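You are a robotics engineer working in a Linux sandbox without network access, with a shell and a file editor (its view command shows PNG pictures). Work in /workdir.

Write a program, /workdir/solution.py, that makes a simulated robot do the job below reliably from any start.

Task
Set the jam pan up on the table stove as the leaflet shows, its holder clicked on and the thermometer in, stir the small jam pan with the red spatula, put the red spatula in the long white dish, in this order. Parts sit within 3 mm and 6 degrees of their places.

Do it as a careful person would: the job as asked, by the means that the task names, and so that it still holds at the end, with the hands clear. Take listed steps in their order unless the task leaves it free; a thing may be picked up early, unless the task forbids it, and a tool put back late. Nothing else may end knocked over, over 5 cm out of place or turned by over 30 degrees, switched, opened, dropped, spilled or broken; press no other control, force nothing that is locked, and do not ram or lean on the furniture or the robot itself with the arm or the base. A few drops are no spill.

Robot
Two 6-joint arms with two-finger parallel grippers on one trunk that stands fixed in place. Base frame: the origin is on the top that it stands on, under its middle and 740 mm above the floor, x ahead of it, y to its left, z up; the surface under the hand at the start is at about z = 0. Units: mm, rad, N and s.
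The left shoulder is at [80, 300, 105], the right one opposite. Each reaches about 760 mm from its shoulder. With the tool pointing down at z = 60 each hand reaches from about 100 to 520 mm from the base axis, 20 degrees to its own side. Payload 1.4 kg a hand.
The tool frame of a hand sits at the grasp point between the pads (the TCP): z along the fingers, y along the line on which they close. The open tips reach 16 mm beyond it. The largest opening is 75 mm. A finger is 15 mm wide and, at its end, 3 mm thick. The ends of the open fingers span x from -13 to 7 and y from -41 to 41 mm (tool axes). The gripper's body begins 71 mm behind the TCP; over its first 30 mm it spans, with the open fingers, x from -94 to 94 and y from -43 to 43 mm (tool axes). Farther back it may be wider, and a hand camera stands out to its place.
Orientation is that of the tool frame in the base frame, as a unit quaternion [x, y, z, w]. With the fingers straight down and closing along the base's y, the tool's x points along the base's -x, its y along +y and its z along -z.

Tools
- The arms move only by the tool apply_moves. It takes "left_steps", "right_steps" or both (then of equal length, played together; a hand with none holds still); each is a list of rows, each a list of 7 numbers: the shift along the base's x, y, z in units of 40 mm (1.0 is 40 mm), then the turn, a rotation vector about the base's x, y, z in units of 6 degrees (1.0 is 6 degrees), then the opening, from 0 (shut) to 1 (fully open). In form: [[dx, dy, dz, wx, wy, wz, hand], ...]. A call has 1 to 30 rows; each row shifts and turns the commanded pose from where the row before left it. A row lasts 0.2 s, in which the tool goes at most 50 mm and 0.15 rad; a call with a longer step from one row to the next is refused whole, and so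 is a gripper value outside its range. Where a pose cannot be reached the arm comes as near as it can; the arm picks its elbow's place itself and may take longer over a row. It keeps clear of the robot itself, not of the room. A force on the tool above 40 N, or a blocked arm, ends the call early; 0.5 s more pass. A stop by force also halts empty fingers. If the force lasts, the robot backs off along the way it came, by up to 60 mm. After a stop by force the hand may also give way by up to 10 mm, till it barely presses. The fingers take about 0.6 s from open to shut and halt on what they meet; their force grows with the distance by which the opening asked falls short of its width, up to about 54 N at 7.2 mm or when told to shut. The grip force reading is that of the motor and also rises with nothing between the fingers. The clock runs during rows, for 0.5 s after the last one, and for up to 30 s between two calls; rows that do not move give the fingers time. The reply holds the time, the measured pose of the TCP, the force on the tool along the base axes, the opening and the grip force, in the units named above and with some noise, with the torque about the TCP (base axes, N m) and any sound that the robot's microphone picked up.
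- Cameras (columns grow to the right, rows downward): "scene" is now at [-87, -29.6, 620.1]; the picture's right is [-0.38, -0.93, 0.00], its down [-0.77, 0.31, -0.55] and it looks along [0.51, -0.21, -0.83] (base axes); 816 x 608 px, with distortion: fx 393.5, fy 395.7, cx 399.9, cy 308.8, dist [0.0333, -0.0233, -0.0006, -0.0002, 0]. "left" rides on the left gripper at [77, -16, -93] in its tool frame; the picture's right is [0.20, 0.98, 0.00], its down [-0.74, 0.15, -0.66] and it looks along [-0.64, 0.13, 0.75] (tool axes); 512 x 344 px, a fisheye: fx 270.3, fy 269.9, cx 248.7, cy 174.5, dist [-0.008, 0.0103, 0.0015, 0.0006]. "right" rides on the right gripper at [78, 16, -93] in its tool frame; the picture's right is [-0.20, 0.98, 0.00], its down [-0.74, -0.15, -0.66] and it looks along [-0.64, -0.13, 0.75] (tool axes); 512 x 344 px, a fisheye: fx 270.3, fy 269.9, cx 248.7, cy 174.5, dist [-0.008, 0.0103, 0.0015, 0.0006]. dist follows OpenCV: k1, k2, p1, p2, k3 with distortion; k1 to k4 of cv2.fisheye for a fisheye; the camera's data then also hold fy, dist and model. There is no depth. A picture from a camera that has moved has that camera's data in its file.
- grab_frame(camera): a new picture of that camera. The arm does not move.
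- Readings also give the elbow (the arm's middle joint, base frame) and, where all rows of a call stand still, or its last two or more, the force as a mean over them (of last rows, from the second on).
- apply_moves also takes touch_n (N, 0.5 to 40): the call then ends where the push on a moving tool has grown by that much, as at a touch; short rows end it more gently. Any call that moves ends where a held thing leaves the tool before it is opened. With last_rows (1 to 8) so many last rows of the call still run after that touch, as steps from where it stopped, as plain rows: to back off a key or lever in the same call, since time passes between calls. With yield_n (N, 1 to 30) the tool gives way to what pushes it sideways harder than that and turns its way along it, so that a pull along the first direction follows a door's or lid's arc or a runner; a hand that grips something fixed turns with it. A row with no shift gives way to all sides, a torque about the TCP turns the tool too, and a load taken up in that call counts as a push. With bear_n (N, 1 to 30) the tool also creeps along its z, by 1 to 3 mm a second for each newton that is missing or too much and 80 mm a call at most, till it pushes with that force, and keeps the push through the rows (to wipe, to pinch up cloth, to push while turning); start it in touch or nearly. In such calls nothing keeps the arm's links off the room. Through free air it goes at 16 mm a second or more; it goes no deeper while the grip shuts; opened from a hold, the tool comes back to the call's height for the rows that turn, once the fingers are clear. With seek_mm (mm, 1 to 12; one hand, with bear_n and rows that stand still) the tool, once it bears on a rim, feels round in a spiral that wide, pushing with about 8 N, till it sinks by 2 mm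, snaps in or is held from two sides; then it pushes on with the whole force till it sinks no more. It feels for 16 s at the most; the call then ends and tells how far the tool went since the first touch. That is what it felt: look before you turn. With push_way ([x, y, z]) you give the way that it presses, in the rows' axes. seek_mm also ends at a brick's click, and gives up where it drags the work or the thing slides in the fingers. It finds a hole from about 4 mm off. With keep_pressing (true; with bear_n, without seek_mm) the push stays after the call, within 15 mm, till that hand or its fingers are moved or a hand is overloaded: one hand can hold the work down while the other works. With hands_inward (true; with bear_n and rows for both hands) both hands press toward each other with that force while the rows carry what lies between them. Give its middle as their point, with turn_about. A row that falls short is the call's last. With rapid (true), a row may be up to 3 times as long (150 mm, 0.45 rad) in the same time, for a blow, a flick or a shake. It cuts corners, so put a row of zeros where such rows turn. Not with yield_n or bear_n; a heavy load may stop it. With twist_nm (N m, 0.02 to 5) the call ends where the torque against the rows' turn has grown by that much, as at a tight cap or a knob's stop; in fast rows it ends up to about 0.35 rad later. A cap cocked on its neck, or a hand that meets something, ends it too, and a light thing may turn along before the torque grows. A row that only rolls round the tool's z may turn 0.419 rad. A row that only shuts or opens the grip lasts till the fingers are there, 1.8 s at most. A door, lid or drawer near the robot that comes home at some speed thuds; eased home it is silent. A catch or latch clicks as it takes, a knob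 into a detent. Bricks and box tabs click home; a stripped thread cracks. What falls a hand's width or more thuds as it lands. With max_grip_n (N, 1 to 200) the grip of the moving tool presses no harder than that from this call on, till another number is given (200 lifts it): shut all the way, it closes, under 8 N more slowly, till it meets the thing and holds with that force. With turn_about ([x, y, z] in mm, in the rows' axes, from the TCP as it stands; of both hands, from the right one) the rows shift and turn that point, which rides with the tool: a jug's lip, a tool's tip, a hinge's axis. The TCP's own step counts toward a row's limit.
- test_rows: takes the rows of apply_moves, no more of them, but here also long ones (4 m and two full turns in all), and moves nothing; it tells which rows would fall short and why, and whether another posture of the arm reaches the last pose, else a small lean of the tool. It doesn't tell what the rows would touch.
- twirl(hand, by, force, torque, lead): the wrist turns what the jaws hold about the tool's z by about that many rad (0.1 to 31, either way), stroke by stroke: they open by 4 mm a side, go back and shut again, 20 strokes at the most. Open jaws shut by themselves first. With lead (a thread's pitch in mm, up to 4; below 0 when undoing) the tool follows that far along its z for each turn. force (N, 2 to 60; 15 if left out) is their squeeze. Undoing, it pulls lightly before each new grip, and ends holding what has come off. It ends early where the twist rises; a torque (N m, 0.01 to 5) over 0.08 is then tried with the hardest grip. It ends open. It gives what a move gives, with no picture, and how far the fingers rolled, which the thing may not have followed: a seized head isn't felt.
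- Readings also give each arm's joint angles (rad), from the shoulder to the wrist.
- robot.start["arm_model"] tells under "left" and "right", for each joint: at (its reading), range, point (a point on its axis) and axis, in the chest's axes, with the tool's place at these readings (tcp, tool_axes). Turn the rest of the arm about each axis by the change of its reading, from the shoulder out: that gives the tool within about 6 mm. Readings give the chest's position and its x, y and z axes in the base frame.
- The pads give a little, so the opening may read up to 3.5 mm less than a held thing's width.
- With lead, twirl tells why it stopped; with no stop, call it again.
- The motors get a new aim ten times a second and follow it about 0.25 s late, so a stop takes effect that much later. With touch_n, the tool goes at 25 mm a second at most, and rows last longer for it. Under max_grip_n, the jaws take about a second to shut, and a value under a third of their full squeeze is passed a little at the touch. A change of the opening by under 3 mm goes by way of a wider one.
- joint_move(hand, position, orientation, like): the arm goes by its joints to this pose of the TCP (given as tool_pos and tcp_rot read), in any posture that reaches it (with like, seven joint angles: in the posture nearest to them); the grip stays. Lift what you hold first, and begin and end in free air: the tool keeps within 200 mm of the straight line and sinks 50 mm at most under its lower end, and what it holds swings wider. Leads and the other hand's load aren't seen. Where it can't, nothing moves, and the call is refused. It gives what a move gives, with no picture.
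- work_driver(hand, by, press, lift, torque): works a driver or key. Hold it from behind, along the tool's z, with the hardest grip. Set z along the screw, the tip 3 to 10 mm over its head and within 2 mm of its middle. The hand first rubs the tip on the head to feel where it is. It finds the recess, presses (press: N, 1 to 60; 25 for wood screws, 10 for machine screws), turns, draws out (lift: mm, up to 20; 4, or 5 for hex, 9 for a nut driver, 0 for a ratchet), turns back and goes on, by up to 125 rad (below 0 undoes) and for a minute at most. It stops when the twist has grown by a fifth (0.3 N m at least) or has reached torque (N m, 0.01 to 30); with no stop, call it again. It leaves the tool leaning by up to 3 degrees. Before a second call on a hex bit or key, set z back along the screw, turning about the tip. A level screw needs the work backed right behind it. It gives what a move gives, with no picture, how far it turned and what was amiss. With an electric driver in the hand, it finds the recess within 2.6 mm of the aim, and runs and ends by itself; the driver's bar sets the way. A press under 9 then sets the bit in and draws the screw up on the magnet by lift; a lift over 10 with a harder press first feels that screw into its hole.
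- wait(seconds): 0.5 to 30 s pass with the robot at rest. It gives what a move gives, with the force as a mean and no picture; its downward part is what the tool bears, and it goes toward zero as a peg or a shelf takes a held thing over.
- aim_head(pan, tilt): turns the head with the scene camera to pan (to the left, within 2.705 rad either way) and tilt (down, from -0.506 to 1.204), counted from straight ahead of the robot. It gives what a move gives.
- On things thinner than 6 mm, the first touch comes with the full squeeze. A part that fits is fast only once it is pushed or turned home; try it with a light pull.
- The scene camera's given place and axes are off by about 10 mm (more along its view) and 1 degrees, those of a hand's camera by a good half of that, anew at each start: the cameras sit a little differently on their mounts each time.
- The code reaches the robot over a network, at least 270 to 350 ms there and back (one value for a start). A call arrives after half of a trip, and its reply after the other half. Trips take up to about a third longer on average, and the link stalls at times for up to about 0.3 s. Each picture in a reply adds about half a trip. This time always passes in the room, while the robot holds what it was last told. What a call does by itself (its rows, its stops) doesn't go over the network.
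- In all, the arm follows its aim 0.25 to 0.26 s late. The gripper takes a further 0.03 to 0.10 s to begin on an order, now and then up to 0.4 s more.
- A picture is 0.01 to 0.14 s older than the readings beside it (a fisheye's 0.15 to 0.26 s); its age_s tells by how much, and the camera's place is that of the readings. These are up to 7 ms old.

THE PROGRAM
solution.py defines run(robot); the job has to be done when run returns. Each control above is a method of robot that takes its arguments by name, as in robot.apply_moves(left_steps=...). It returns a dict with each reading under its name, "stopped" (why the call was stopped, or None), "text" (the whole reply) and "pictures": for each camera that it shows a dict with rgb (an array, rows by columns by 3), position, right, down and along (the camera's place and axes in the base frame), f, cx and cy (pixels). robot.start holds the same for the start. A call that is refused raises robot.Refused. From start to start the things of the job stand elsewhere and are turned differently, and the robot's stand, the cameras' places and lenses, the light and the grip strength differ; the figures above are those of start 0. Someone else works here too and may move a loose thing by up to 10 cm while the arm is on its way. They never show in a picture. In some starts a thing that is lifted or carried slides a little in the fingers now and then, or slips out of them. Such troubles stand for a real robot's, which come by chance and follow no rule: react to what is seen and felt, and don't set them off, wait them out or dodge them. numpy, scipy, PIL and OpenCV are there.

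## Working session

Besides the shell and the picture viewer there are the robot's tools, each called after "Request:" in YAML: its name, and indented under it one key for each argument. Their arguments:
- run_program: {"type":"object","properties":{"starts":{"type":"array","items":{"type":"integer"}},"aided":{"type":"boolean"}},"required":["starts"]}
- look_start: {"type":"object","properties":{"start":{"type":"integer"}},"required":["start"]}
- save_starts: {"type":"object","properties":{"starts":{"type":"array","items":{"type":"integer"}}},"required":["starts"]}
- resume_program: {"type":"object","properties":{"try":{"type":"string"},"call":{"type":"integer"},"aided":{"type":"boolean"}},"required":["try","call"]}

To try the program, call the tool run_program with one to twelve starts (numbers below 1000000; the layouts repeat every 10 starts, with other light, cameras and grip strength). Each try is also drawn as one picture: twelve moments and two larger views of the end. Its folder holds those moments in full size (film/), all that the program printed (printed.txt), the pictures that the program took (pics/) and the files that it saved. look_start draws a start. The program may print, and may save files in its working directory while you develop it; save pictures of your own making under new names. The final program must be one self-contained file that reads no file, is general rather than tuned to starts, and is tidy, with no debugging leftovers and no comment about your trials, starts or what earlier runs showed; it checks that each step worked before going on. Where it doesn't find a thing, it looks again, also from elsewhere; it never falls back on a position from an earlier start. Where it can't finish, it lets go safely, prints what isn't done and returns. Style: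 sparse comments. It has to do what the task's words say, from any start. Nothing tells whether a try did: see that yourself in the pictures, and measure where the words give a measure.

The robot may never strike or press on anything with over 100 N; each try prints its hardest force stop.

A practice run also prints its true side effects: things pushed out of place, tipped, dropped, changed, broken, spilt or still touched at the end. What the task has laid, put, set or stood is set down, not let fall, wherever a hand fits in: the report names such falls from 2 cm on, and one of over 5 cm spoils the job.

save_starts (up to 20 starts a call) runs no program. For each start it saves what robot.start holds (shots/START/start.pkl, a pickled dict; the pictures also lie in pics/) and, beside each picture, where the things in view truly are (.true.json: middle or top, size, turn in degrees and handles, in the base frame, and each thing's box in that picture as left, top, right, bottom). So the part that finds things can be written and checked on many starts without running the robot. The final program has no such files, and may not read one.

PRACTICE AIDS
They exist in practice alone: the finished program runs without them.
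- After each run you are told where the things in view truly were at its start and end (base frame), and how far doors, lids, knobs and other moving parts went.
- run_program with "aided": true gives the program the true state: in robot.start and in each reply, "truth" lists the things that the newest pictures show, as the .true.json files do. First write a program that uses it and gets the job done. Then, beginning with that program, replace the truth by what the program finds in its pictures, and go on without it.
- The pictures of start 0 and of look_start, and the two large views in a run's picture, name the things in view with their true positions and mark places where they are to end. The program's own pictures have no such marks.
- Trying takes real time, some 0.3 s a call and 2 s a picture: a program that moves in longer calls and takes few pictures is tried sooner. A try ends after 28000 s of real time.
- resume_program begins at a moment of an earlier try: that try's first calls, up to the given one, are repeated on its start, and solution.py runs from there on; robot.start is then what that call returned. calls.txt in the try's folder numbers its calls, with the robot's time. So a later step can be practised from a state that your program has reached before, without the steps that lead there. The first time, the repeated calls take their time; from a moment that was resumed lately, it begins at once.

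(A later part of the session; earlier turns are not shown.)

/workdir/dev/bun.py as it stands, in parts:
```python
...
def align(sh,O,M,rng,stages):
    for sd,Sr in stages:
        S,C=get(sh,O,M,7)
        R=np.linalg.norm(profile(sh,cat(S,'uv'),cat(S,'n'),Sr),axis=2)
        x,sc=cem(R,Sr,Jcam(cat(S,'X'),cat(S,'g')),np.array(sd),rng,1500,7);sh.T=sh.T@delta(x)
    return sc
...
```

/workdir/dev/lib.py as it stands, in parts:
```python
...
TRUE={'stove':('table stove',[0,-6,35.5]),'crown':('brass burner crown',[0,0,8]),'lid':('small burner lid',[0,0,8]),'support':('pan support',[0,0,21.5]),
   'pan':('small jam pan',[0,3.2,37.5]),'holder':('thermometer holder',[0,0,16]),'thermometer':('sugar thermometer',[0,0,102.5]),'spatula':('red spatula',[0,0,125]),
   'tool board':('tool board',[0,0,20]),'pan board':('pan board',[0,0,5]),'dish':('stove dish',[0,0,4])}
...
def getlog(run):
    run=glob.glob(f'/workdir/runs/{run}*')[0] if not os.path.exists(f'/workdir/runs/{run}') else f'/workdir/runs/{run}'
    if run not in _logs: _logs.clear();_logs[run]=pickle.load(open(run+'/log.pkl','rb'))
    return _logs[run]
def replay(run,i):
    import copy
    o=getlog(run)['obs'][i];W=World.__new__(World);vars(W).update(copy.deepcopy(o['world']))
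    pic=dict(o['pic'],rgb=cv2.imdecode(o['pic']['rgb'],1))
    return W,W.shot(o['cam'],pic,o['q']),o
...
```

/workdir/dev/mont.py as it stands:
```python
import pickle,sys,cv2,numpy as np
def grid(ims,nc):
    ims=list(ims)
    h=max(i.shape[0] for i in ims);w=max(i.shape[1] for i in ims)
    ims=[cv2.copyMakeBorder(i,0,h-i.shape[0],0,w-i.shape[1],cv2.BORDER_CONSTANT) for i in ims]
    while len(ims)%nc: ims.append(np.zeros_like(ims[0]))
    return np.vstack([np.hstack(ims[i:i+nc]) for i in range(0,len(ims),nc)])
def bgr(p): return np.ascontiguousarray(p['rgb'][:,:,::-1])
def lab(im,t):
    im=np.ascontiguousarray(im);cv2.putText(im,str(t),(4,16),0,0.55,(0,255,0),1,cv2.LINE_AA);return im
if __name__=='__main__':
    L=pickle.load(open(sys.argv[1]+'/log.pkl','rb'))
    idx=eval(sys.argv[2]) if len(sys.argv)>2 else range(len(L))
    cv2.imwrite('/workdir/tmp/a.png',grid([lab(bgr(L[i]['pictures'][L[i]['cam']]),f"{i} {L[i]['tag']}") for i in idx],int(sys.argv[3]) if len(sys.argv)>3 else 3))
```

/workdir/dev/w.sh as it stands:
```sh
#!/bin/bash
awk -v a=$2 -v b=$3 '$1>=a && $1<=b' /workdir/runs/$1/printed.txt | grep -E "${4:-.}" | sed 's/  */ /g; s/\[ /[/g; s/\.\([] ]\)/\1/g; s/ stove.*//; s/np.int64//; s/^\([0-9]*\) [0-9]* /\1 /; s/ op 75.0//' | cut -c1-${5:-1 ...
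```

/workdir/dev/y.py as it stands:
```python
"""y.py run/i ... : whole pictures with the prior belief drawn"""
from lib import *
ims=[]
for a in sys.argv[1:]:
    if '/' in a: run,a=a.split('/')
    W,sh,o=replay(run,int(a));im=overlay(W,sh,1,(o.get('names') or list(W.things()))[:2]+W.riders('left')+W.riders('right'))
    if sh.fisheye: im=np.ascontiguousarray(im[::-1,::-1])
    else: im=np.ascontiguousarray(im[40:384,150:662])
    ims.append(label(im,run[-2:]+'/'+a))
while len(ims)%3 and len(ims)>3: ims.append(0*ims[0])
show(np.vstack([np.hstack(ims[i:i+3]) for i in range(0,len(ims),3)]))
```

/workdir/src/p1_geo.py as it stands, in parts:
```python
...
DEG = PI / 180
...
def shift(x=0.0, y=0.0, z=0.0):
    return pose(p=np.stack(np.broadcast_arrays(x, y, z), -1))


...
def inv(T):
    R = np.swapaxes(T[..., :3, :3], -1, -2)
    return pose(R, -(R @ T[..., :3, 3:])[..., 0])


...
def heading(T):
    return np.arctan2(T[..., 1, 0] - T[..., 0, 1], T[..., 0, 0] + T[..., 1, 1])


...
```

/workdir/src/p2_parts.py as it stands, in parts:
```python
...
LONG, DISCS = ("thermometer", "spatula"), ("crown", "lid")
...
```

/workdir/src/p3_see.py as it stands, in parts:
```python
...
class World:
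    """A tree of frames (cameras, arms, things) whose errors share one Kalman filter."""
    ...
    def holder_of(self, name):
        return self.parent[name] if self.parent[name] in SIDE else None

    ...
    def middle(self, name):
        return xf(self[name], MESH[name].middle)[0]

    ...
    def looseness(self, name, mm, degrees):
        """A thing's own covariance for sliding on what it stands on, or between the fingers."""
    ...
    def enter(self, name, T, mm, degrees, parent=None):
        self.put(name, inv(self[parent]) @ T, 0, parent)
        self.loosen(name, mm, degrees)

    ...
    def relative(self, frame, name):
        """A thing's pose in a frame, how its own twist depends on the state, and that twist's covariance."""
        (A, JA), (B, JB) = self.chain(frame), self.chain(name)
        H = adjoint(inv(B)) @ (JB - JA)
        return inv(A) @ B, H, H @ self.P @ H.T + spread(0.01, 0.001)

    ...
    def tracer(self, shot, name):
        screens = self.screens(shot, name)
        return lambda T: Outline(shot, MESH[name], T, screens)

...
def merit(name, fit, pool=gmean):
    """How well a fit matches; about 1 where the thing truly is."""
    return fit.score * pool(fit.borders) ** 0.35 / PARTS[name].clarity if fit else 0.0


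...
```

```bash
cd /workdir/dev; python y.py 045_start881427/87 94 95 96 97 101 102 104 105; cat > t8.py <<'E'
from lib import *
for i in list(range(86,147)):
    o=getlog('045_start881427')['obs'][i];W=World.__new__(World);vars(W).update(o['world']);n='thermometer'
    t=[t for t in o['truth'] if t['name']=='sugar thermometer'][0];T=W[n]
    print(i,o['cam'],W.parent[n],'bel',W.middle(n).round(),'tilt %.0f yaw %.0f'%(np.arccos(T[2,2])/DEG,heading(T)/DEG),'true',t['centre'],t['tilt'],t['yaw'],'| in hand',(inv(W['right'])@T)[:3,2].round(2),(inv(W['right'])@T)[:3,0].round(2),(inv(T)@W['right'])[:3,3].round())
E
python t8.py; sed -n 134,150p ../src/p2_parts.py; sed -n 165,194p ../src/p2_parts.py
```

```text
86 right None bel [ 335. -689.   27.] tilt 90 yaw -95 true [341.0, -686.0, 28.0] 90 -95.0 | in hand [-0.94  0.    0.34] [-0. -1.  0.] [-0. -4. 72.]
87 right right bel [ 335. -687.   52.] tilt 91 yaw -94 true [340.0, -685.0, 53.0] 91 -95.0 | in hand [-0.94  0.    0.34] [-0. -1. -0.] [ 1. -4. 72.]
88 scene None bel [ 450. -555.  147.] tilt 81 yaw -87 true [359.0, -668.0, 28.0] 90 -99.0 | in hand [-0.93  0.23  0.28] [-0.21 -0.97  0.11] [ 79.  11. -16.]
89 left None bel [ 450. -555.  147.] tilt 81 yaw -87 true [359.0, -668.0, 28.0] 90 -99.0 | in hand [-0.93  0.23  0.28] [-0.21 -0.97  0.11] [ 79.  11. -16.]
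90 right None bel [ 450. -555.  147.] tilt 81 yaw -87 true [359.0, -668.0, 28.0] 90 -99.0 | in hand [-0.93  0.23  0.28] [-0.21 -0.97  0.11] [ 79.  11. -16.]
91 right None bel [ 364. -672.   23.] tilt 90 yaw -98 true [359.0, -668.0, 28.0] 90 -99.0 | in hand [-0.94  0.01  0.34] [-0.01 -1.    0.01] [  1. -65.  52.]
92 right None bel [ 367. -673.   23.] tilt 92 yaw -99 true [359.0, -668.0, 28.0] 90 -99.0 | in hand [-0.94  0.01  0.35] [-0.01 -1.    0.  ] [  1. -35.  63.]
93 right None bel [ 367. -673.   23.] tilt 92 yaw -99 true [359.0, -668.0, 28.0] 90 -99.0 | in hand [-0.94 -0.    0.34] [ 0. -1. -0.] [ 1. -9. 70.]
94 right None bel [ 367. -673.   23.] tilt 92 yaw -99 true [359.0, -668.0, 28.0] 90 -99.0 | in hand [-0.94 -0.    0.34] [-0.   -1.   -0.01] [-1. -9. 71.]
95 right right bel [ 367. -674.   53.] tilt 92 yaw -99 true [360.0, -668.0, 56.0] 90 -99.0 | in hand [-0.94  0.    0.34] [-0.   -1.   -0.01] [ -2. -10.  72.]
96 left right bel [307.  10. 253.] tilt 60 yaw -76 true [300.0, 8.0, 246.0] 62 -72.0 | in hand [-0.95 -0.01  0.32] [ 0.01 -1.   -0.01] [ -1. -11.  71.]
97 left right bel [306.  10. 252.] tilt 62 yaw -73 true [300.0, 8.0, 246.0] 62 -72.0 | in hand [-0.93 -0.02  0.36] [ 0.04 -1.    0.03] [ -2. -10.  72.]
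98 left right bel [305.   9. 252.] tilt 62 yaw -72 true [300.0, 8.0, 246.0] 62 -72.0 | in hand [-0.93 -0.02  0.36] [ 0.05 -1.    0.06] [-2. -9. 73.]
99 left right bel [305.   8. 251.] tilt 62 yaw -71 true [299.0, 8.0, 246.0] 62 -72.0 | in hand [-0.93 -0.03  0.36] [ 0.06 -1.    0.07] [-2. -9. 73.]
100 left right bel [304.   8. 251.] tilt 62 yaw -67 true [299.0, 8.0, 246.0] 62 -72.0 | in hand [-0.93 -0.05  0.36] [ 0.1  -0.98  0.14] [-2. -9. 74.]
101 left right bel [304.   8. 249.] tilt 63 yaw -62 true [299.0, 8.0, 246.0] 62 -72.0 | in hand [-0.93 -0.06  0.37] [ 0.15 -0.97  0.22] [ -2. -10.  73.]
102 right right bel [304.  10. 249.] tilt 63 yaw -60 true [299.0, 9.0, 246.0] 62 -71.0 | in hand [-0.93 -0.06  0.37] [ 0.16 -0.95  0.25] [ -2. -10.  74.]
103 scene right bel [305.  10. 251.] tilt 64 yaw -65 true [299.0, 9.0, 246.0] 62 -71.0 | in hand [-0.92 -0.02  0.39] [ 0.09 -0.98  0.17] [-2. -9. 72.]
104 left right bel [305.  10. 251.] tilt 64 yaw -65 true [299.0, 9.0, 246.0] 62 -71.0 | in hand [-0.92 -0.02  0.39] [ 0.09 -0.98  0.17] [-2. -9. 72.]
105 left right bel [ 431. -122.  365.] tilt 48 yaw -81 true [428.0, -126.0, 355.0] 50 -85.0 | in hand [-0.93 -0.01  0.38] [ 0.12 -0.96  0.25] [-3. -8. 72.]
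106 left right bel [ 435. -124.  361.] tilt 50 yaw -81 true [428.0, -127.0, 355.0] 50 -86.0 | in hand [-0.91 -0.01  0.42] [ 0.13 -0.96  0.25] [ -4. -12.  71.]
107 left right bel [ 435. -125.  360.] tilt 50 yaw -80 true [428.0, -127.0, 355.0] 50 -86.0 | in hand [-0.9  -0.03  0.43] [ 0.16 -0.95  0.28] [ -4. -12.  72.]
108 left right bel [ 435. -125.  360.] tilt 50 yaw -80 true [428.0, -127.0, 355.0] 50 -86.0 | in hand [-0.9  -0.03  0.43] [ 0.17 -0.95  0.28] [ -4. -12.  72.]
109 left right bel [ 438. -133.  352.] tilt 51 yaw -81 true [429.0, -130.0, 354.0] 51 -86.0 | in hand [-0.89 -0.04  0.46] [ 0.19 -0.95  0.27] [ -7. -18.  76.]
110 left right bel [ 437. -135.  347.] tilt 52 yaw -82 true [428.0, -131.0, 349.0] 54 -86.0 | in hand [-0.89 -0.05  0.46] [ 0.18 -0.95  0.25] [ -7. -19.  76.]
111 left right bel [ 436. -132.  354.] tilt 53 yaw -79 true [430.0, -133.0, 351.0] 55 -86.0 | in hand [-0.87 -0.04  0.49] [ 0.22 -0.93  0.3 ] [ -5. -13.  74.]
112 left right bel [ 438. -133.  352.] tilt 54 yaw -76 true [430.0, -133.0, 350.0] 56 -86.0 | in hand [-0.85 -0.07  0.53] [ 0.29 -0.89  0.35] [ -6. -14.  73.]
113 left right bel [301. 125. 196.] tilt 60 yaw -27 true [296.0, 122.0, 197.0] 58 -59.0 | in hand [-0.85 -0.06  0.52] [ 0.28 -0.89  0.35] [ -7. -15.  74.]
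114 left right bel [298. 125. 193.] tilt 62 yaw -27 true [296.0, 121.0, 195.0] 59 -59.0 | in hand [-0.84 -0.07  0.54] [ 0.3  -0.89  0.35] [ -6. -15.  76.]
115 left right bel [294. 129. 188.] tilt 63 yaw -25 true [290.0, 126.0, 191.0] 61 -58.0 | in hand [-0.83 -0.08  0.55] [ 0.31 -0.89  0.35] [ -7. -15.  76.]
116 left right bel [290. 132. 186.] tilt 63 yaw -23 true [287.0, 129.0, 190.0] 61 -57.0 | in hand [-0.84 -0.06  0.54] [ 0.3  -0.88  0.36] [ -7. -15.  77.]
117 left right bel [290. 132. 185.] tilt 62 yaw -22 true [285.0, 130.0, 190.0] 61 -57.0 | in hand [-0.84 -0.04  0.54] [ 0.28 -0.89  0.37] [ -9. -16.  78.]
118 left right bel [286. 136. 179.] tilt 64 yaw -21 true [281.0, 133.0, 186.0] 65 -56.0 | in hand [-0.83 -0.03  0.56] [ 0.28 -0.89  0.37] [-10. -18.  78.]
119 left right bel [286. 137. 178.] tilt 67 yaw -20 true [281.0, 133.0, 185.0] 68 -56.0 | in hand [-0.8  -0.05  0.59] [ 0.32 -0.88  0.36] [ -9. -17.  77.]
120 left right bel [336. 145. 355.] tilt 13 yaw -45 true [332.0, 141.0, 349.0] 16 -73.0 | in hand [-0.79 -0.05  0.61] [ 0.33 -0.87  0.36] [ -9. -17.  76.]
121 left right bel [336. 143. 353.] tilt 13 yaw -45 true [333.0, 139.0, 347.0] 16 -74.0 | in hand [-0.79 -0.06  0.62] [ 0.34 -0.87  0.36] [ -9. -17.  77.]
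122 left right bel [337. 143. 350.] tilt 13 yaw -45 true [335.0, 140.0, 343.0] 17 -74.0 | in hand [-0.78 -0.06  0.62] [ 0.36 -0.86  0.36] [ -8. -17.  76.]
123 right right bel [334. 147. 349.] tilt 14 yaw -45 true [332.0, 145.0, 342.0] 19 -73.0 | in hand [-0.78 -0.06  0.62] [ 0.36 -0.86  0.36] [ -8. -17.  76.]
124 scene right bel [334. 147. 349.] tilt 14 yaw -45 true [332.0, 145.0, 342.0] 19 -73.0 | in hand [-0.78 -0.06  0.62] [ 0.36 -0.86  0.36] [ -8. -17.  76.]
125 left right bel [337. 149. 335.] tilt 25 yaw -43 true [332.0, 145.0, 342.0] 19 -73.0 | in hand [-0.61  0.02  0.79] [ 0.42 -0.84  0.35] [ -7. -19.  84.]
126 left right bel [439. 106. 197.] tilt 33 yaw -56 true [441.0, 106.0, 205.0] 33 -86.0 | in hand [-0.74 -0.02  0.68] [ 0.41 -0.81  0.42] [ -7. -16.  88.]
127 scene right bel [439. 106. 197.] tilt 33 yaw -56 true [441.0, 106.0, 205.0] 33 -86.0 | in hand [-0.74 -0.02  0.68] [ 0.41 -0.81  0.42] [ -7. -16.  88.]
128 left right bel [440. 107. 197.] tilt 33 yaw -57 true [442.0, 106.0, 205.0] 33 -86.0 | in hand [-0.74 -0.02  0.68] [ 0.41 -0.81  0.41] [ -7. -16.  87.]
129 scene right bel [440. 107. 197.] tilt 33 yaw -57 true [442.0, 106.0, 205.0] 33 -86.0 | in hand [-0.74 -0.02  0.68] [ 0.41 -0.81  0.41] [ -7. -16.  87.]
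130 left right bel [443. 105. 195.] tilt 33 yaw -58 true [444.0, 104.0, 203.0] 34 -87.0 | in hand [-0.74 -0.02  0.67] [ 0.4  -0.82  0.41] [ -7. -16.  86.]
131 left right bel [448. 104. 187.] tilt 35 yaw -56 true [449.0, 101.0, 196.0] 38 -87.0 | in hand [-0.73 -0.02  0.68] [ 0.43 -0.79  0.44] [ -9. -18.  87.]
132 left right bel [449. 108. 182.] tilt 37 yaw -55 true [451.0, 105.0, 191.0] 42 -85.0 | in hand [-0.73 -0.02  0.69] [ 0.44 -0.78  0.44] [ -9. -18.  87.]
133 left right bel [450. 104. 179.] tilt 37 yaw -56 true [454.0, 100.0, 187.0] 47 -86.0 | in hand [-0.73 -0.02  0.69] [ 0.44 -0.78  0.44] [ -9. -18.  87.]
134 left right bel [450. 102. 182.] tilt 36 yaw -56 true [454.0, 97.0, 190.0] 46 -87.0 | in hand [-0.73 -0.02  0.69] [ 0.44 -0.78  0.44] [ -9. -18.  87.]
135 left right bel [ 342. -110.  345.] tilt 58 yaw -86 true [343.0, -105.0, 352.0] 63 -108.0 | in hand [-0.73 -0.02  0.69] [ 0.44 -0.78  0.44] [ -9. -18.  87.]
136 left right bel [ 337. -111.  345.] tilt 64 yaw -94 true [343.0, -105.0, 351.0] 63 -108.0 | in hand [-0.57  0.02  0.82] [ 0.48 -0.8   0.35] [ -7. -13.  87.]
137 left right bel [ 344. -112.  349.] tilt 63 yaw -95 true [343.0, -105.0, 351.0] 63 -108.0 | in hand [-0.55 -0.01  0.83] [ 0.5  -0.8   0.32] [-11. -13.  80.]
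138 left right bel [ 347. -114.  352.] tilt 63 yaw -95 true [343.0, -105.0, 351.0] 63 -108.0 | in hand [-0.56 -0.    0.83] [ 0.5  -0.8   0.33] [-14. -13.  76.]
139 left right bel [ 348. -119.  352.] tilt 64 yaw -96 true [342.0, -109.0, 349.0] 64 -108.0 | in hand [-0.56  0.    0.83] [ 0.49 -0.8   0.33] [-17. -14.  75.]
140 left right bel [ 347. -120.  351.] tilt 64 yaw -96 true [342.0, -109.0, 348.0] 64 -108.0 | in hand [-0.56  0.    0.83] [ 0.49 -0.8   0.33] [-17. -14.  75.]
141 right right bel [ 347. -120.  349.] tilt 64 yaw -96 true [341.0, -110.0, 346.0] 65 -108.0 | in hand [-0.56  0.    0.83] [ 0.49 -0.8   0.33] [-17. -14.  75.]
142 scene right bel [ 347. -120.  349.] tilt 64 yaw -96 true [341.0, -110.0, 346.0] 65 -108.0 | in hand [-0.56  0.    0.83] [ 0.49 -0.8   0.33] [-17. -14.  75.]
143 left right bel [ 342. -113.  345.] tilt 66 yaw -95 true [341.0, -110.0, 346.0] 65 -108.0 | in hand [-0.52  0.02  0.85] [ 0.53 -0.78  0.34] [ -8. -11.  77.]
144 left right bel [ 289. -102.  300.] tilt 88 yaw -82 true [290.0, -97.0, 306.0] 87 -75.0 | in hand [-0.54  0.01  0.84] [ 0.53 -0.77  0.35] [ -8. -12.  78.]
145 scene right bel [ 289. -102.  300.] tilt 88 yaw -82 true [290.0, -97.0, 306.0] 87 -75.0 | in hand [-0.54  0.01  0.84] [ 0.53 -0.77  0.35] [ -8. -12.  78.]
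146 right right bel [ 289. -102.  300.] tilt 88 yaw -82 true [290.0, -97.0, 306.0] 87 -75.0 | in hand [-0.54  0.01  0.84] [ 0.53 -0.77  0.35] [ -8. -12.  78.]
def thermometer_mesh():
    blade = [slab(-w, w, -t, t, z) for w, t, z in ((8.4, 1.5, 0), (14, 3.3, 10.8), (14, 3.3, 180))]
    return Mesh(loft(blade, "steel"), box(-11.6, 11.6, -3.6, 3.6, 12, 162.5, "white"),
                box(-14.6, 14.6, -5.5, 5.5, 168.5, 205, "black"))


def spatula_mesh():
    def ovals(*sizes):
        return [[(w * np.cos(a), t * np.sin(a), z) for a in circle(12)] for w, t, z in sizes]
    return Mesh(loft(ovals((19.4, 1, 0), (25.4, 1.5, 7), (26.4, 3, 58.4), (12.3, 5, 79.8)), "red"),
                loft(ovals((9.8, 4.3, 70), (9.8, 4.3, 243), (4.2, 3.1, 250)), "white"))


def dish_mesh():
    return Mesh(loft([rounded(141, 41, 25, 0, 7), rounded(145, 45, 29, 15, 7)], "white"))


# symmetry: the turns in which a body looks the same; stand: how high it is propped up on its board;
# slack: how far its height and tilt may differ from that (mm, degrees); clarity: the score of a true fit;
# bottoms: the sides on which it can lie.
Part = namedtuple("Part", "mesh symmetry stand slack clarity bottoms", defaults=[[-UP]])
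PARTS = {
    "stove": Part(stove_mesh(), 4, 10, (0.5, 0.15), 0.32),
    "pan": Part(pan_mesh(), 2, 0, (1.5, 0.7), 0.42),
    "support": Part(support_mesh(), 4, 0, (1.5, 1), 0.48),
    "spatula": Part(spatula_mesh(), 1, 12, (4, 1.5), 0.55, ROLLED),
    "lid": Part(lid_mesh(), 36, 1.5, (2, 2), 0.72),
    "dish": Part(dish_mesh(), 2, 0, (0.5, 0.2), 0.5),
    "thermometer": Part(thermometer_mesh(), 1, 11.5, (4, 1.5), 0.4, ROLLED),
    "crown": Part(crown_mesh(), 36, 0, (1.5, 1), 0.42),
    "holder": Part(holder_mesh(), 1, 13, (4, 4), 0.37,
                   [-UP, Y_AXIS, -Y_AXIS, (0, -1, 4), X_AXIS, -X_AXIS, (4, 3, 0), (-4, 3, 0)])}
LONG, DISCS = ("thermometer", "spatula"), ("crown", "lid")
# These parts have much the same outline when they are turned upside down.
REVERSAL = {name: shift(z=top) @ turn(Y_AXIS, PI) for name, top in (("crown", 16.2), ("lid", 20.4), ("holder", 28.4))}
MESH = {name: part.mesh for name, part in PARTS.items()}
FINGERS = {1: finger_mesh(1), -1: finger_mesh(-1)}
PALM = Mesh(box(-80, 14, -75, 75, -130, -58, "black"))


def rests(name):
    """The poses in which a thing can lie on the plane z = 0."""
    bottoms = unit(np.array(PARTS[name].bottoms))
    T = pose(rot(unit(np.cross(UP, bottoms)) * np.arccos(-bottoms[:, 2:])))
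    return shift(z=-xf(T, MESH[name].corners)[..., 2].min(1)) @ T
```

View /workdir/tmp/a.png

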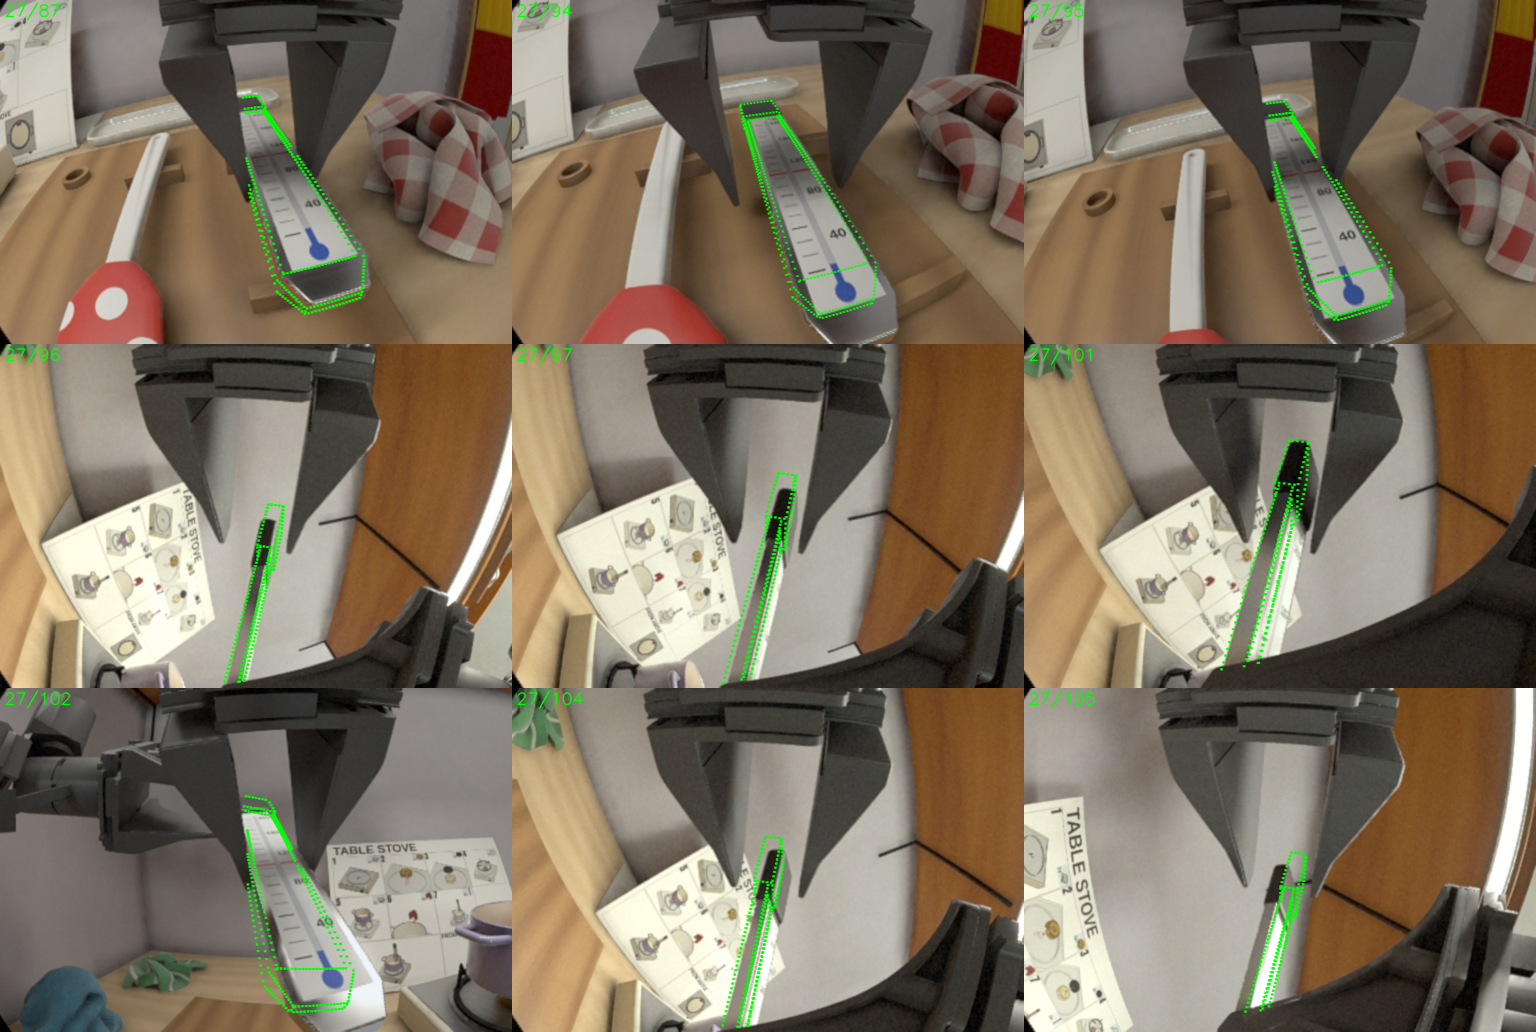

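```bash
cd /workdir/dev; cat > t9.py <<'E'
from lib import *
for d in sorted(glob.glob('/workdir/runs/045*/log.pkl')):
    run=d.split('/')[-2];obs=getlog(run)['obs']
    for n in LONG:
        last=None;s=''
        for i,o in enumerate(obs):
            W=World.__new__(World);vars(W).update(o['world'])
            if n not in W.local or not W.holder_of(n): continue
            h=W.holder_of(n);L=W.local[n]
            t=[t for t in o['truth'] if t['name']==TRUE[n][0]][0]
            if h!=last: s+='\n   %d %s op%.0f z%.0f:'%(i,h[0],W.opening[h],inv(L)[2,3]);last=h
            roll=(np.arctan2(L[1,1],L[1,0])/DEG+45)%90-45
            s+=' %s%.0f/%.0f'%(o['cam'][0],roll,(heading(W[n])/DEG-t['yaw']+90)%180-90)
        print(run,n,s[:420])
E
python t9.py
```

```text
045_start104754 thermometer 
   77 r op28 z67: r-0/1 l-1/2 l-1/2 l-1/3
   81 l op7 z119: l-2/4 s-3/3 l-2/2 r-2/2 l-2/1 r-1/1 l-1/2 r-1/2 l-1/2 r-1/2 l-1/2 r-1/2 l-1/1 r-1/1 s-1/1 l-1/1 r-0/0 l-0/0 r0/0 l0/-0 r-0/-0 l-0/-0 r0/-0 s-0/-0 l-0/-0 r0/-1 l0/-1 r0/-0 l0/-0 r0/-0 l0/-0 r0/-0 l0/-0 r0/-0
045_start104754 spatula 
   124 r op20 z228: r0/-1 l0/-1 s-0/-1 l-0/-1 s-0/-1 l-0/0 s-0/0 s-0/-0 l-0/35 l-0/35 l-0/35 l-0/35
   136 l op8 z131: l0/34 r-0/20 r-0/20 r-0/21
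   140 r op20 z234: r0/21 r-0/-27 r-0/-28 r-0/-27
045_start215865 thermometer 
   113 r op28 z73: r0/4 l-0/8 l-3/11 l-2/10 l-1/9
   118 l op12 z186: l-0/6 s-2/2 l-1/1 r-1/1 l-1/1 r-1/1 l-1/0 r-1/0 l-1/1 r-1/1 l-1/0 r-0/0 l-0/-1 r-0/-1 l-0/0 r-0/0 s-0/-0 l-0/-0 r-0/-0 l-0/-0 r-0/-0 l-0/-0 r-0/-1 l-0/-0 r-0/-1 l-0/0 r0/0 l0/-1 r0/-1 l0/-1 r0/-1
045_start215865 spatula 
   158 r op16 z127: r-0/0 l-0/2 l-2/4 l-3/5 l-3/5
   163 l op8 z228: l-0/4 r-1/1 s-0/0 r-0/0 s0/-0 r0/-0 s0/-0 s0/-0 r0/2 r0/2 r0/2 r0/2 r0/2 r0/2
   177 r op16 z130: r-0/2 r-0/-19 r-0/-19 r-0/-19
045_start326976 thermometer 
   75 r op30 z183: r-0/-0 l-1/-52 l-1/-52 l-1/-52
   79 l op28 z120: l0/-52 r0/-53 r-0/-52 r0/-52
   83 r op30 z187: r0/-53 s0/2 l0/1 r-1/2 l-1/2 r-0/2 l-0/2 r-0/1 l-0/1 r-0/1 l-0/0 r0/0 s0/0 l0/0 r-0/1 l-0/0 r-0/0 l-0/1 r-0/1 l-0/-0 r-0/-0 s-0/-0 l-0/-0 r-1/1 l-1/1 r-1/1 l-1/1 r-1/1 l-1/1 r-1/1 l-1/1 r-1/1
045_start326976 spatula 
   125 r op19 z228: r-0/-1 l-0/-62 l-0/-60 l-0/-58 l-0/-57 l-1/10 l-2/9 l-2/9 l-2/9
   134 l op8 z127: l-0/6 r-0/10 r-0/9 r-0/9
   138 r op20 z230: r-0/9 l-0/-1 s-0/-0 l-0/-0 s0/-1 l0/-1 s0/-1 s0/-1 r0/-29 r0/-28 r0/-28
045_start437087 thermometer 
   90 r op28 z70: r1/1 l0/21 l1/20 l1/20
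   94 l op12 z159: l0/20 s1/-1 l0/-1 r1/-1 l0/-1 r0/-1 l1/-1 r1/-1 l1/-1 r1/-1 l0/-1 r1/-1 l0/-1 r1/-1
045_start437087 spatula 
   117 r op20 z228: r0/-1 l-0/0 l3/-2 l3/-3
   121 l op8 z129: l-0/-0 r0/-2 r0/-2 r0/-1
   125 r op20 z229: r0/-1 l0/0 s-1/1 l-1/1 s-1/1 l-1/1 s-1/1 s-1/1 r-1/-28 r-1/-27 r-1/-28
045_start548198 thermometer 
   95 r op28 z70: r0/0 l-0/73 l-0/73 l-0/73
   99 l op30 z185: l-0/74 s-0/-0 l-0/0 r-0/0 l-0/0 r-0/0 l0/0 r0/0 l1/-0 r1/-0 l1/0 r1/0
045_start548198 spatula 
   120 r op19 z226: r0/1 l0/-52 l0/-51 l-0/-48
   124 l op16 z130: l-0/-45 s-0/-45 r-0/-45 r-0/-67 r-1/-66 s-1/-66 r-1/-67
   131 r op8 z229: r0/-66 l-1/1 s-1/1 l-0/1 s-0/1 l-0/1 s-0/1 s-0/1 l-0/-72 s-0/-72 l-0/-72 l-0/-72 l-0/-72
   144 l op16 z129: l-0/-74 s-0/-74 r0/10 r0/9 r0/9
   149 r op19 z234: r0/9 r0/-27 r0/-27 r0/-27
045_start60310 thermometer 
   115 r op27 z71: r-0/1 l0/21 l1/19 l2/18
   119 l op12 z185: l0/19 s1/-1 l0/-1 r0/-1 l0/-1 r1/-1 l1/-2 r1/-1 l0/-1 r1/-1 l0/-1 r0/-1
045_start60310 spatula 
   140 r op16 z127: r0/0 l-0/13 l0/13 s0/13 l1/12
   145 l op8 z227: l-0/12 s-0/12 r0/-0 s0/-0 r0/-0 s0/-0 r0/-0 s0/-0 s0/-0 r0/6 r0/6 r0/6
   157 r op16 z123: r0/6 r1/27 r1/27 r1/27
045_start659209 thermometer 
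   114 r op27 z68: r0/1 l0/24 l1/22 l1/22
   118 l op7 z118: l0/23 s-2/2 l-1/1 r-1/1 l-1/0 r-1/0 l-1/1 r-0/1 l-0/0 r-0/0 l-0/0 r-0/0 l-0/0 r-0/0 l-0/1 r-0/1
045_start659209 spatula 
   143 r op16 z127: r0/-1 l0/4 s0/4 l0/4 s0/4 l0/4
   149 l op7 z228: l1/4 s0/4 r0/0 s-1/1 r-0/1 s-0/1 r-0/1 s-0/1 s-0/1 r-0/4 r-0/4 r-0/3 r-0/3
   162 r op16 z127: r-0/4 r0/27 r0/29 s0/29 r0/30 r-0/29 r-0/28 r-0/28 r-0/29
045_start71421 thermometer 
   118 r op30 z186: r0/1 s0/1 l-0/1 r-0/1 l-0/1 r-0/1 l-0/1 r-0/1 l-0/1 r-0/1 l-0/2 r-0/2 l-0/2 r-0/2
045_start71421 spatula 
   142 r op19 z229: r0/1 l0/0 s-1/1 l-1/1 s-0/0 l-0/0 s0/0 s0/-0 r0/-18 r0/-19 r0/-18
045_start770314 thermometer 
   103 r op28 z70: r0/0 l1/-3 l2/-4 l1/-3
   107 l op7 z118: l-0/-2 s-2/2 l-2/1 r-1/1 l-1/1 r-1/0 l-1/1 r-1/1 l-1/1 r-1/1 l-1/1 r-1/1 l-1/0 r-1/0 l-0/1 r-0/1
045_start770314 spatula 
   132 r op19 z227: r0/-1 l0/-1 s0/-1 l0/-1 s1/-2 l1/-2 s1/-2 s1/-1 l1/3 l1/3 l1/3 l1/4
   144 l op8 z127: l-0/3 r-0/-2 r0/-3 r0/-3
   148 r op20 z228: r1/-3 r1/-28 r1/-28 r1/-28
045_start881427 thermometer 
   87 r op28 z72: r0/1 r1/0 l0/-4 l-3/-1 l-4/-0 l-5/1 l-10/5 l-15/10 r-17/11 s-11/6 l-11/6 l-16/4 l-17/5 l-19/6 l-19/6 l-19/5 l-18/4 l-22/7 l-27/10 l-27/32 l-27/32 l-27/33 l-28/34 l-28/35 l-28/35 l-28/36 l-29/28 l-29/29 l-30/29 r-30/28 s-30/28 l-33/30 l-36/30 s-36/30 l-35/29 s-35/29 l-35/29 l-38/31 l-38/30 l-38/30 l-38/31 l-38/22 l-37/14 l-37/13 l-37/13 l-37/12 l-37/12 r-37/12 s-37/12 l-39/13 l-39/-7 s-39/-7 r-39/-7
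045_start881427 spatula 
045_start93643 thermometer 
   87 r op30 z186: r-0/2 s-0/2 l-1/2 r-1/2 l-1/2 r-1/2 l-1/2 r-0/2 l-0/2 r-0/2 l-0/2 r-0/2 l-0/2 r-0/2
045_start93643 spatula 
   110 r op19 z228: r0/-1 l-0/0 s-0/-0 l-0/-0 s0/-0 l0/0 s0/0 s0/-0 r0/-19 r0/-18 r0/-18
```

```bash
cd /workdir/runs; for d in 045*; do echo $d $(grep "SEATED crown" $d/printed.txt | tail -1 | sed 's/.*TRUE/crown/') $(grep "SEATED lid" $d/printed.txt | tail -1 | sed 's/.*TRUE/lid/')  $(grep "SEATED pan" $d/printed.txt | tail -1 | sed 's/.*TRUE/pan/'); done; grep -l "does not get to its aim" 0[34]*/printed.txt | wc -l; ls -d 0[34]* | wc -l; ../dev/w.sh 045_start215865 296 345 "see|TROUBLE|PLAN|grip|steer" 110
```

```text
045_start104754 crown [ 0.3 -0.9] yaw 0 tilt 0 z [56.0, 72.0] lid [ 0.7 -1.2] yaw -63 tilt 0 z [66.0, 82.0] pan [0.9 1.9] yaw 0 tilt 0 z [92.0, 167.0]
045_start215865 crown [ 0.2 -1. ] yaw 0 tilt 0 z [56.0, 72.0] lid [ 1. -0.] yaw 122 tilt 0 z [66.0, 82.0] pan [ 0.3 -1.2] yaw 0 tilt 0 z [92.0, 167.0]
045_start326976 crown [-0. 0.1] yaw -1 tilt 0 z [56.0, 72.0] lid [-0.2 -1. ] yaw -62 tilt 0 z [66.0, 82.0] pan [ 0.4 -0.2] yaw 0 tilt 0 z [92.0, 167.0]
045_start437087 crown [ 0.9 -0.1] yaw 0 tilt 0 z [56.0, 72.0] lid [0.2 1. ] yaw 108 tilt 0 z [66.0, 82.0] pan [ 2.4 -0.5] yaw -1 tilt 0 z [92.0, 167.0]
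045_start548198 crown [-0.4 0.3] yaw 0 tilt 0 z [56.0, 72.0] lid [-1. 0.3] yaw -162 tilt 0 z [66.0, 82.0] pan [-0.6 0.3] yaw 0 tilt 0 z [92.0, 167.0]
045_start60310 crown [-0. 0.1] yaw 0 tilt 0 z [56.0, 72.0] lid [1.1 0.8] yaw 125 tilt 0 z [66.0, 82.0] pan [-0.4 1. ] yaw 1 tilt 0 z [92.0, 167.0]
045_start659209 crown [-0.4 -1. ] yaw 0 tilt 0 z [56.0, 72.0] lid [ 1.1 -0.9] yaw -16 tilt 0 z [66.0, 82.0] pan [ 1.2 -0.1] yaw -1 tilt 0 z [92.0, 167.0]
045_start71421 crown [0.5 0.3] yaw 0 tilt 0 z [56.0, 72.0] lid [0.7 1.2] yaw 76 tilt 0 z [66.0, 82.0] pan [-1.4 0.7] yaw 1 tilt 0 z [92.0, 167.0]
045_start770314 crown [ 1.3 -1.2] yaw 0 tilt 0 z [56.0, 72.0] lid [0. 0.] yaw -55 tilt 0 z [66.0, 82.0] pan [1.6 0.7] yaw 1 tilt 0 z [92.0, 167.0]
045_start82532 crown [0.9 0.3] yaw 0 tilt 0 z [56.0, 72.0] lid [-1.2 0.8] yaw 44 tilt 0 z [66.0, 82.0] pan [-1.4 -1.3] yaw 1 tilt 0 z [92.0, 167.0]
045_start881427 crown [0.1 1.1] yaw -1 tilt 0 z [56.0, 72.0] lid [0. 0.] yaw 119 tilt 0 z [66.0, 82.0] pan [ 0.4 -0.2] yaw 0 tilt 0 z [92.0, 167.0]
045_start93643 crown [0.4 0.1] yaw 0 tilt 0 z [56.0, 72.0] lid [1. 0.1] yaw 33 tilt 0 z [66.0, 82.0] pan [ 1. -0.] yaw 0 tilt 0 z [92.0, 167.0]
7
98
297 see#120 left therm 0.95/0.31 d4.1 holde --
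298 see#121 right therm 1.07/0.62 d2.0 holde 1.37/0.77 d1.7
300 see#122 left therm 0.88/0.30 d0.3 holde --
301 see#123 right therm 0.74/0.97 d1.7 holde 0.93/0.73 d1.4
306 see#124 left holde -- therm 0.80/0.30 d0.2
307 see#125 right holde 0.94/0.69 d1.1 therm 0.75/0.97 d1.6
311 see#126 left holde -- therm 0.85/0.30 d0.1
312 see#127 right holde 0.98/0.72 d0.5 therm 0.74/0.96 d1.1
317 see#128 left holde -- therm 0.87/0.31 d0.2
318 see#129 right holde 1.00/0.74 d0.3 therm 0.76/0.97 d1.9
323 see#130 left holde -- therm 0.79/0.32 d0.2
324 see#131 right holde 0.98/0.79 d0.3 therm 0.73/0.97 d0.5
326 see#132 left holde -- therm 0.83/0.31 d0.1
327 see#133 right holde 0.97/0.78 d0.1 therm 0.75/0.96 d2.1
328 steer 27 calls [-6.3 9.4 6.6 -4.1 4.6 4.5]
328 TROUBLE the left hand does not get to its aim
329 grip left (0, 25) 11.6 22.5
329 PLAN thermometer ('finish', 'left', (1))
332 see#134 scene therm 1.09/0.88 d5.1 holde 0.86/0.86 d0.6
334 see#135 left therm 0.95/0.31 d0.6 holde --
335 see#136 right therm 0.78/0.48 d1.2 holde 1.10/0.92 d1.3
337 see#137 left therm 0.79/0.31 d0.1 holde --
338 see#138 right therm 0.76/0.93 d1.4 holde 0.94/0.85 d2.9
343 see#139 left holde -- therm 0.75/0.32 d0.0
344 see#140 right holde 0.96/0.72 d0.6 therm 0.73/0.96 d1.0
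```

```bash
cd /workdir/dev; cp -r ../src src_c; cat > ta2.py <<'E'
from lib import *
n='thermometer'
run=sys.argv[1]
for i in map(int,sys.argv[2:]):
    W,sh,o=replay(run,i)
    if i in(88,90) and '881' in run:
        W2=replay(run,91)[0];W.enter(n,W2[n],3,3)
    T,_,S=W.relative(sh.camera,n);tr=W.tracer(sh,n);s=''
    for dz in (0,-10,-10,10):
        f=align(tr,T@shift(z=dz),2*S+W.looseness(n,*((0.7,0.7) if dz==0 else (3,2))))
        s+=' | %d: %.2f sh%.2f %s'%(dz,merit(n,f),f.share,(inv(T)@f.T@shift(z=75))[:3,3].round(0)-[0,0,75]) if f else ' | --'
    print(i,o['cam'][0],s)
E
python ta2.py 045_start881427 83 84 85 86 87 88 90 91 92 93 94 95 96 97 98 99 102 104 105; cat ed.py; cat e.py
```

```text
83 r  | 0: 1.38 sh1.00 [-3.  1. -1.] | -10: 1.37 sh1.00 [-3.  1. -2.] | -10: 1.27 sh0.89 [ -3.   2. -11.] | 10: 1.27 sh1.00 [-3.  2. 11.]
84 r  | 0: 1.33 sh1.00 [1. 2. 3.] | -10: 1.12 sh0.93 [ 1.  3. -8.] | -10: 1.13 sh0.93 [ 1.  3. -8.] | 10: 1.34 sh1.00 [1. 3. 4.]
85 r  | 0: 1.15 sh1.00 [ 2. -0.  1.] | -10: 0.91 sh0.98 [  2.   1. -10.] | -10: 0.91 sh0.98 [  2.   1. -10.] | 10: 1.19 sh1.00 [3. 1. 4.]
86 r  | 0: 1.15 sh1.00 [-1.  2.  3.] | -10: 0.94 sh0.97 [-0.  3. -9.] | -10: 0.94 sh0.97 [-0.  3. -9.] | 10: 1.22 sh1.00 [-0.  4.  5.]
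87 r  | 0: 1.10 sh0.69 [2. 2. 4.] | -10: 0.98 sh0.70 [2. 2. 1.] | -10: 1.05 sh0.69 [2. 1. 2.] | 10: 1.06 sh0.69 [3. 4. 4.]
88 s  | 0: 1.28 sh0.35 [ 5. -2. -6.] | -10: 1.23 sh0.34 [  3.  -3. -10.] | -10: 1.29 sh0.33 [  3.  -2. -10.] | 10: 1.28 sh0.36 [ 6. -0.  0.]
90 r  | 0: 1.36 sh0.85 [0. 6. 4.] | -10: 1.31 sh0.80 [ 2.  9. -8.] | -10: 1.32 sh0.80 [ 2.  9. -8.] | 10: 1.38 sh0.87 [1. 9. 8.]
91 r  | 0: 1.30 sh1.00 [ 1. -1.  4.] | -10: 1.46 sh0.91 [ 0. -2. -8.] | -10: 1.46 sh0.91 [ 0. -2. -8.] | 10: 1.28 sh1.00 [ 1. -1.  5.]
92 r  | 0: 1.20 sh1.00 [0. 1. 0.] | -10: 1.38 sh0.88 [  1.   1. -12.] | -10: 1.38 sh0.88 [  1.   1. -12.] | 10: 1.20 sh1.00 [1. 2. 1.]
93 r  | 0: 1.02 sh1.00 [-0. -0.  1.] | -10: 1.25 sh0.92 [ -0.  -0. -11.] | -10: 1.21 sh0.92 [ -0.   0. -11.] | 10: 1.03 sh1.00 [-0.  1.  3.]
94 r  | 0: 1.00 sh1.00 [1. 0. 0.] | -10: 1.24 sh0.92 [  2.   1. -11.] | -10: 1.25 sh0.92 [  2.   1. -11.] | 10: 1.01 sh1.00 [2. 2. 2.]
95 r  | 0: 1.01 sh0.70 [-0.  1.  1.] | -10: 1.29 sh0.62 [ -1.  -0. -12.] | -10: 1.28 sh0.62 [ -1.  -0. -12.] | 10: 0.96 sh0.70 [0. 1. 3.]
96 l  | 0: 0.56 sh0.57 [ 0. -1. -1.] | -10: 0.66 sh0.51 [  1.  -1. -12.] | -10: 0.65 sh0.51 [  1.  -1. -12.] | 10: 0.51 sh0.62 [ 0. -0.  9.]
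97 l  | 0: 0.67 sh0.59 [ 1. -1.  0.] | -10: 0.82 sh0.55 [  1.  -1. -10.] | -10: 0.82 sh0.55 [  1.  -1. -10.] | 10: 0.56 sh0.63 [ 0. -1. 10.]
98 l  | 0: 0.69 sh0.58 [1. 1. 0.] | -10: 0.89 sh0.55 [ 1.  1. -8.] | -10: 0.88 sh0.55 [ 1.  1. -8.] | 10: 0.68 sh0.62 [1. 1. 8.]
99 l  | 0: 0.68 sh0.55 [-0. -2.  0.] | -10: 0.76 sh0.55 [ 0. -0. -8.] | -10: 0.76 sh0.50 [ -1.  -2. -11.] | 10: 0.60 sh0.60 [ 0. -1. 10.]
102 r  | 0: 0.59 sh0.70 [ 1. -2.  2.] | -10: 0.71 sh0.63 [  1.  -2. -11.] | -10: 0.63 sh0.65 [  2.  -1. -11.] | 10: 0.49 sh0.70 [ 1. -0. 16.]
104 l  | 0: 0.91 sh0.59 [1. 1. 1.] | -10: 1.08 sh0.55 [ 1.  2. -8.] | -10: 1.08 sh0.55 [ 1.  2. -8.] | 10: 0.78 sh0.62 [ 0.  1. 10.]
105 l  | 0: 0.52 sh0.58 [2. 6. 1.] | -10: 0.64 sh0.52 [  3.   5. -11.] | -10: 0.61 sh0.50 [  3.   5. -12.] | 10: 0.48 sh0.62 [ 2.  6. 11.]
def edit(f,*pairs):
    f='/workdir/src/'+f.replace('.py','')+'.py';s=open(f).read()
    for a,b in zip(pairs[::2],pairs[1::2]):
        if isinstance(a,tuple):
            i=s.index(a[0]);j=s.index(a[1],i) if a[1] else len(s);s=s[:i]+b+s[j:]
        else:
            assert s.count(a)==1,(s.count(a),a);s=s.replace(a,b)
    open(f,'w').write(s)
from ed import edit
edit('p5_plan',
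'if name in LONG or name in DISCS and holder and not grip.final[held]:','if name in LONG + DISCS:',
'''            self.meetings[name] = np.where(gap > 25, costs + 40 / gap.clip(25), np.inf), places.poses[best]
''','''            costs += 40 / gap.clip(1) + 15 * (name in DISCS)
            self.meetings[name] = np.where(gap > (15 if name in DISCS else 25), costs, np.inf), places.poses[best]
''')
```

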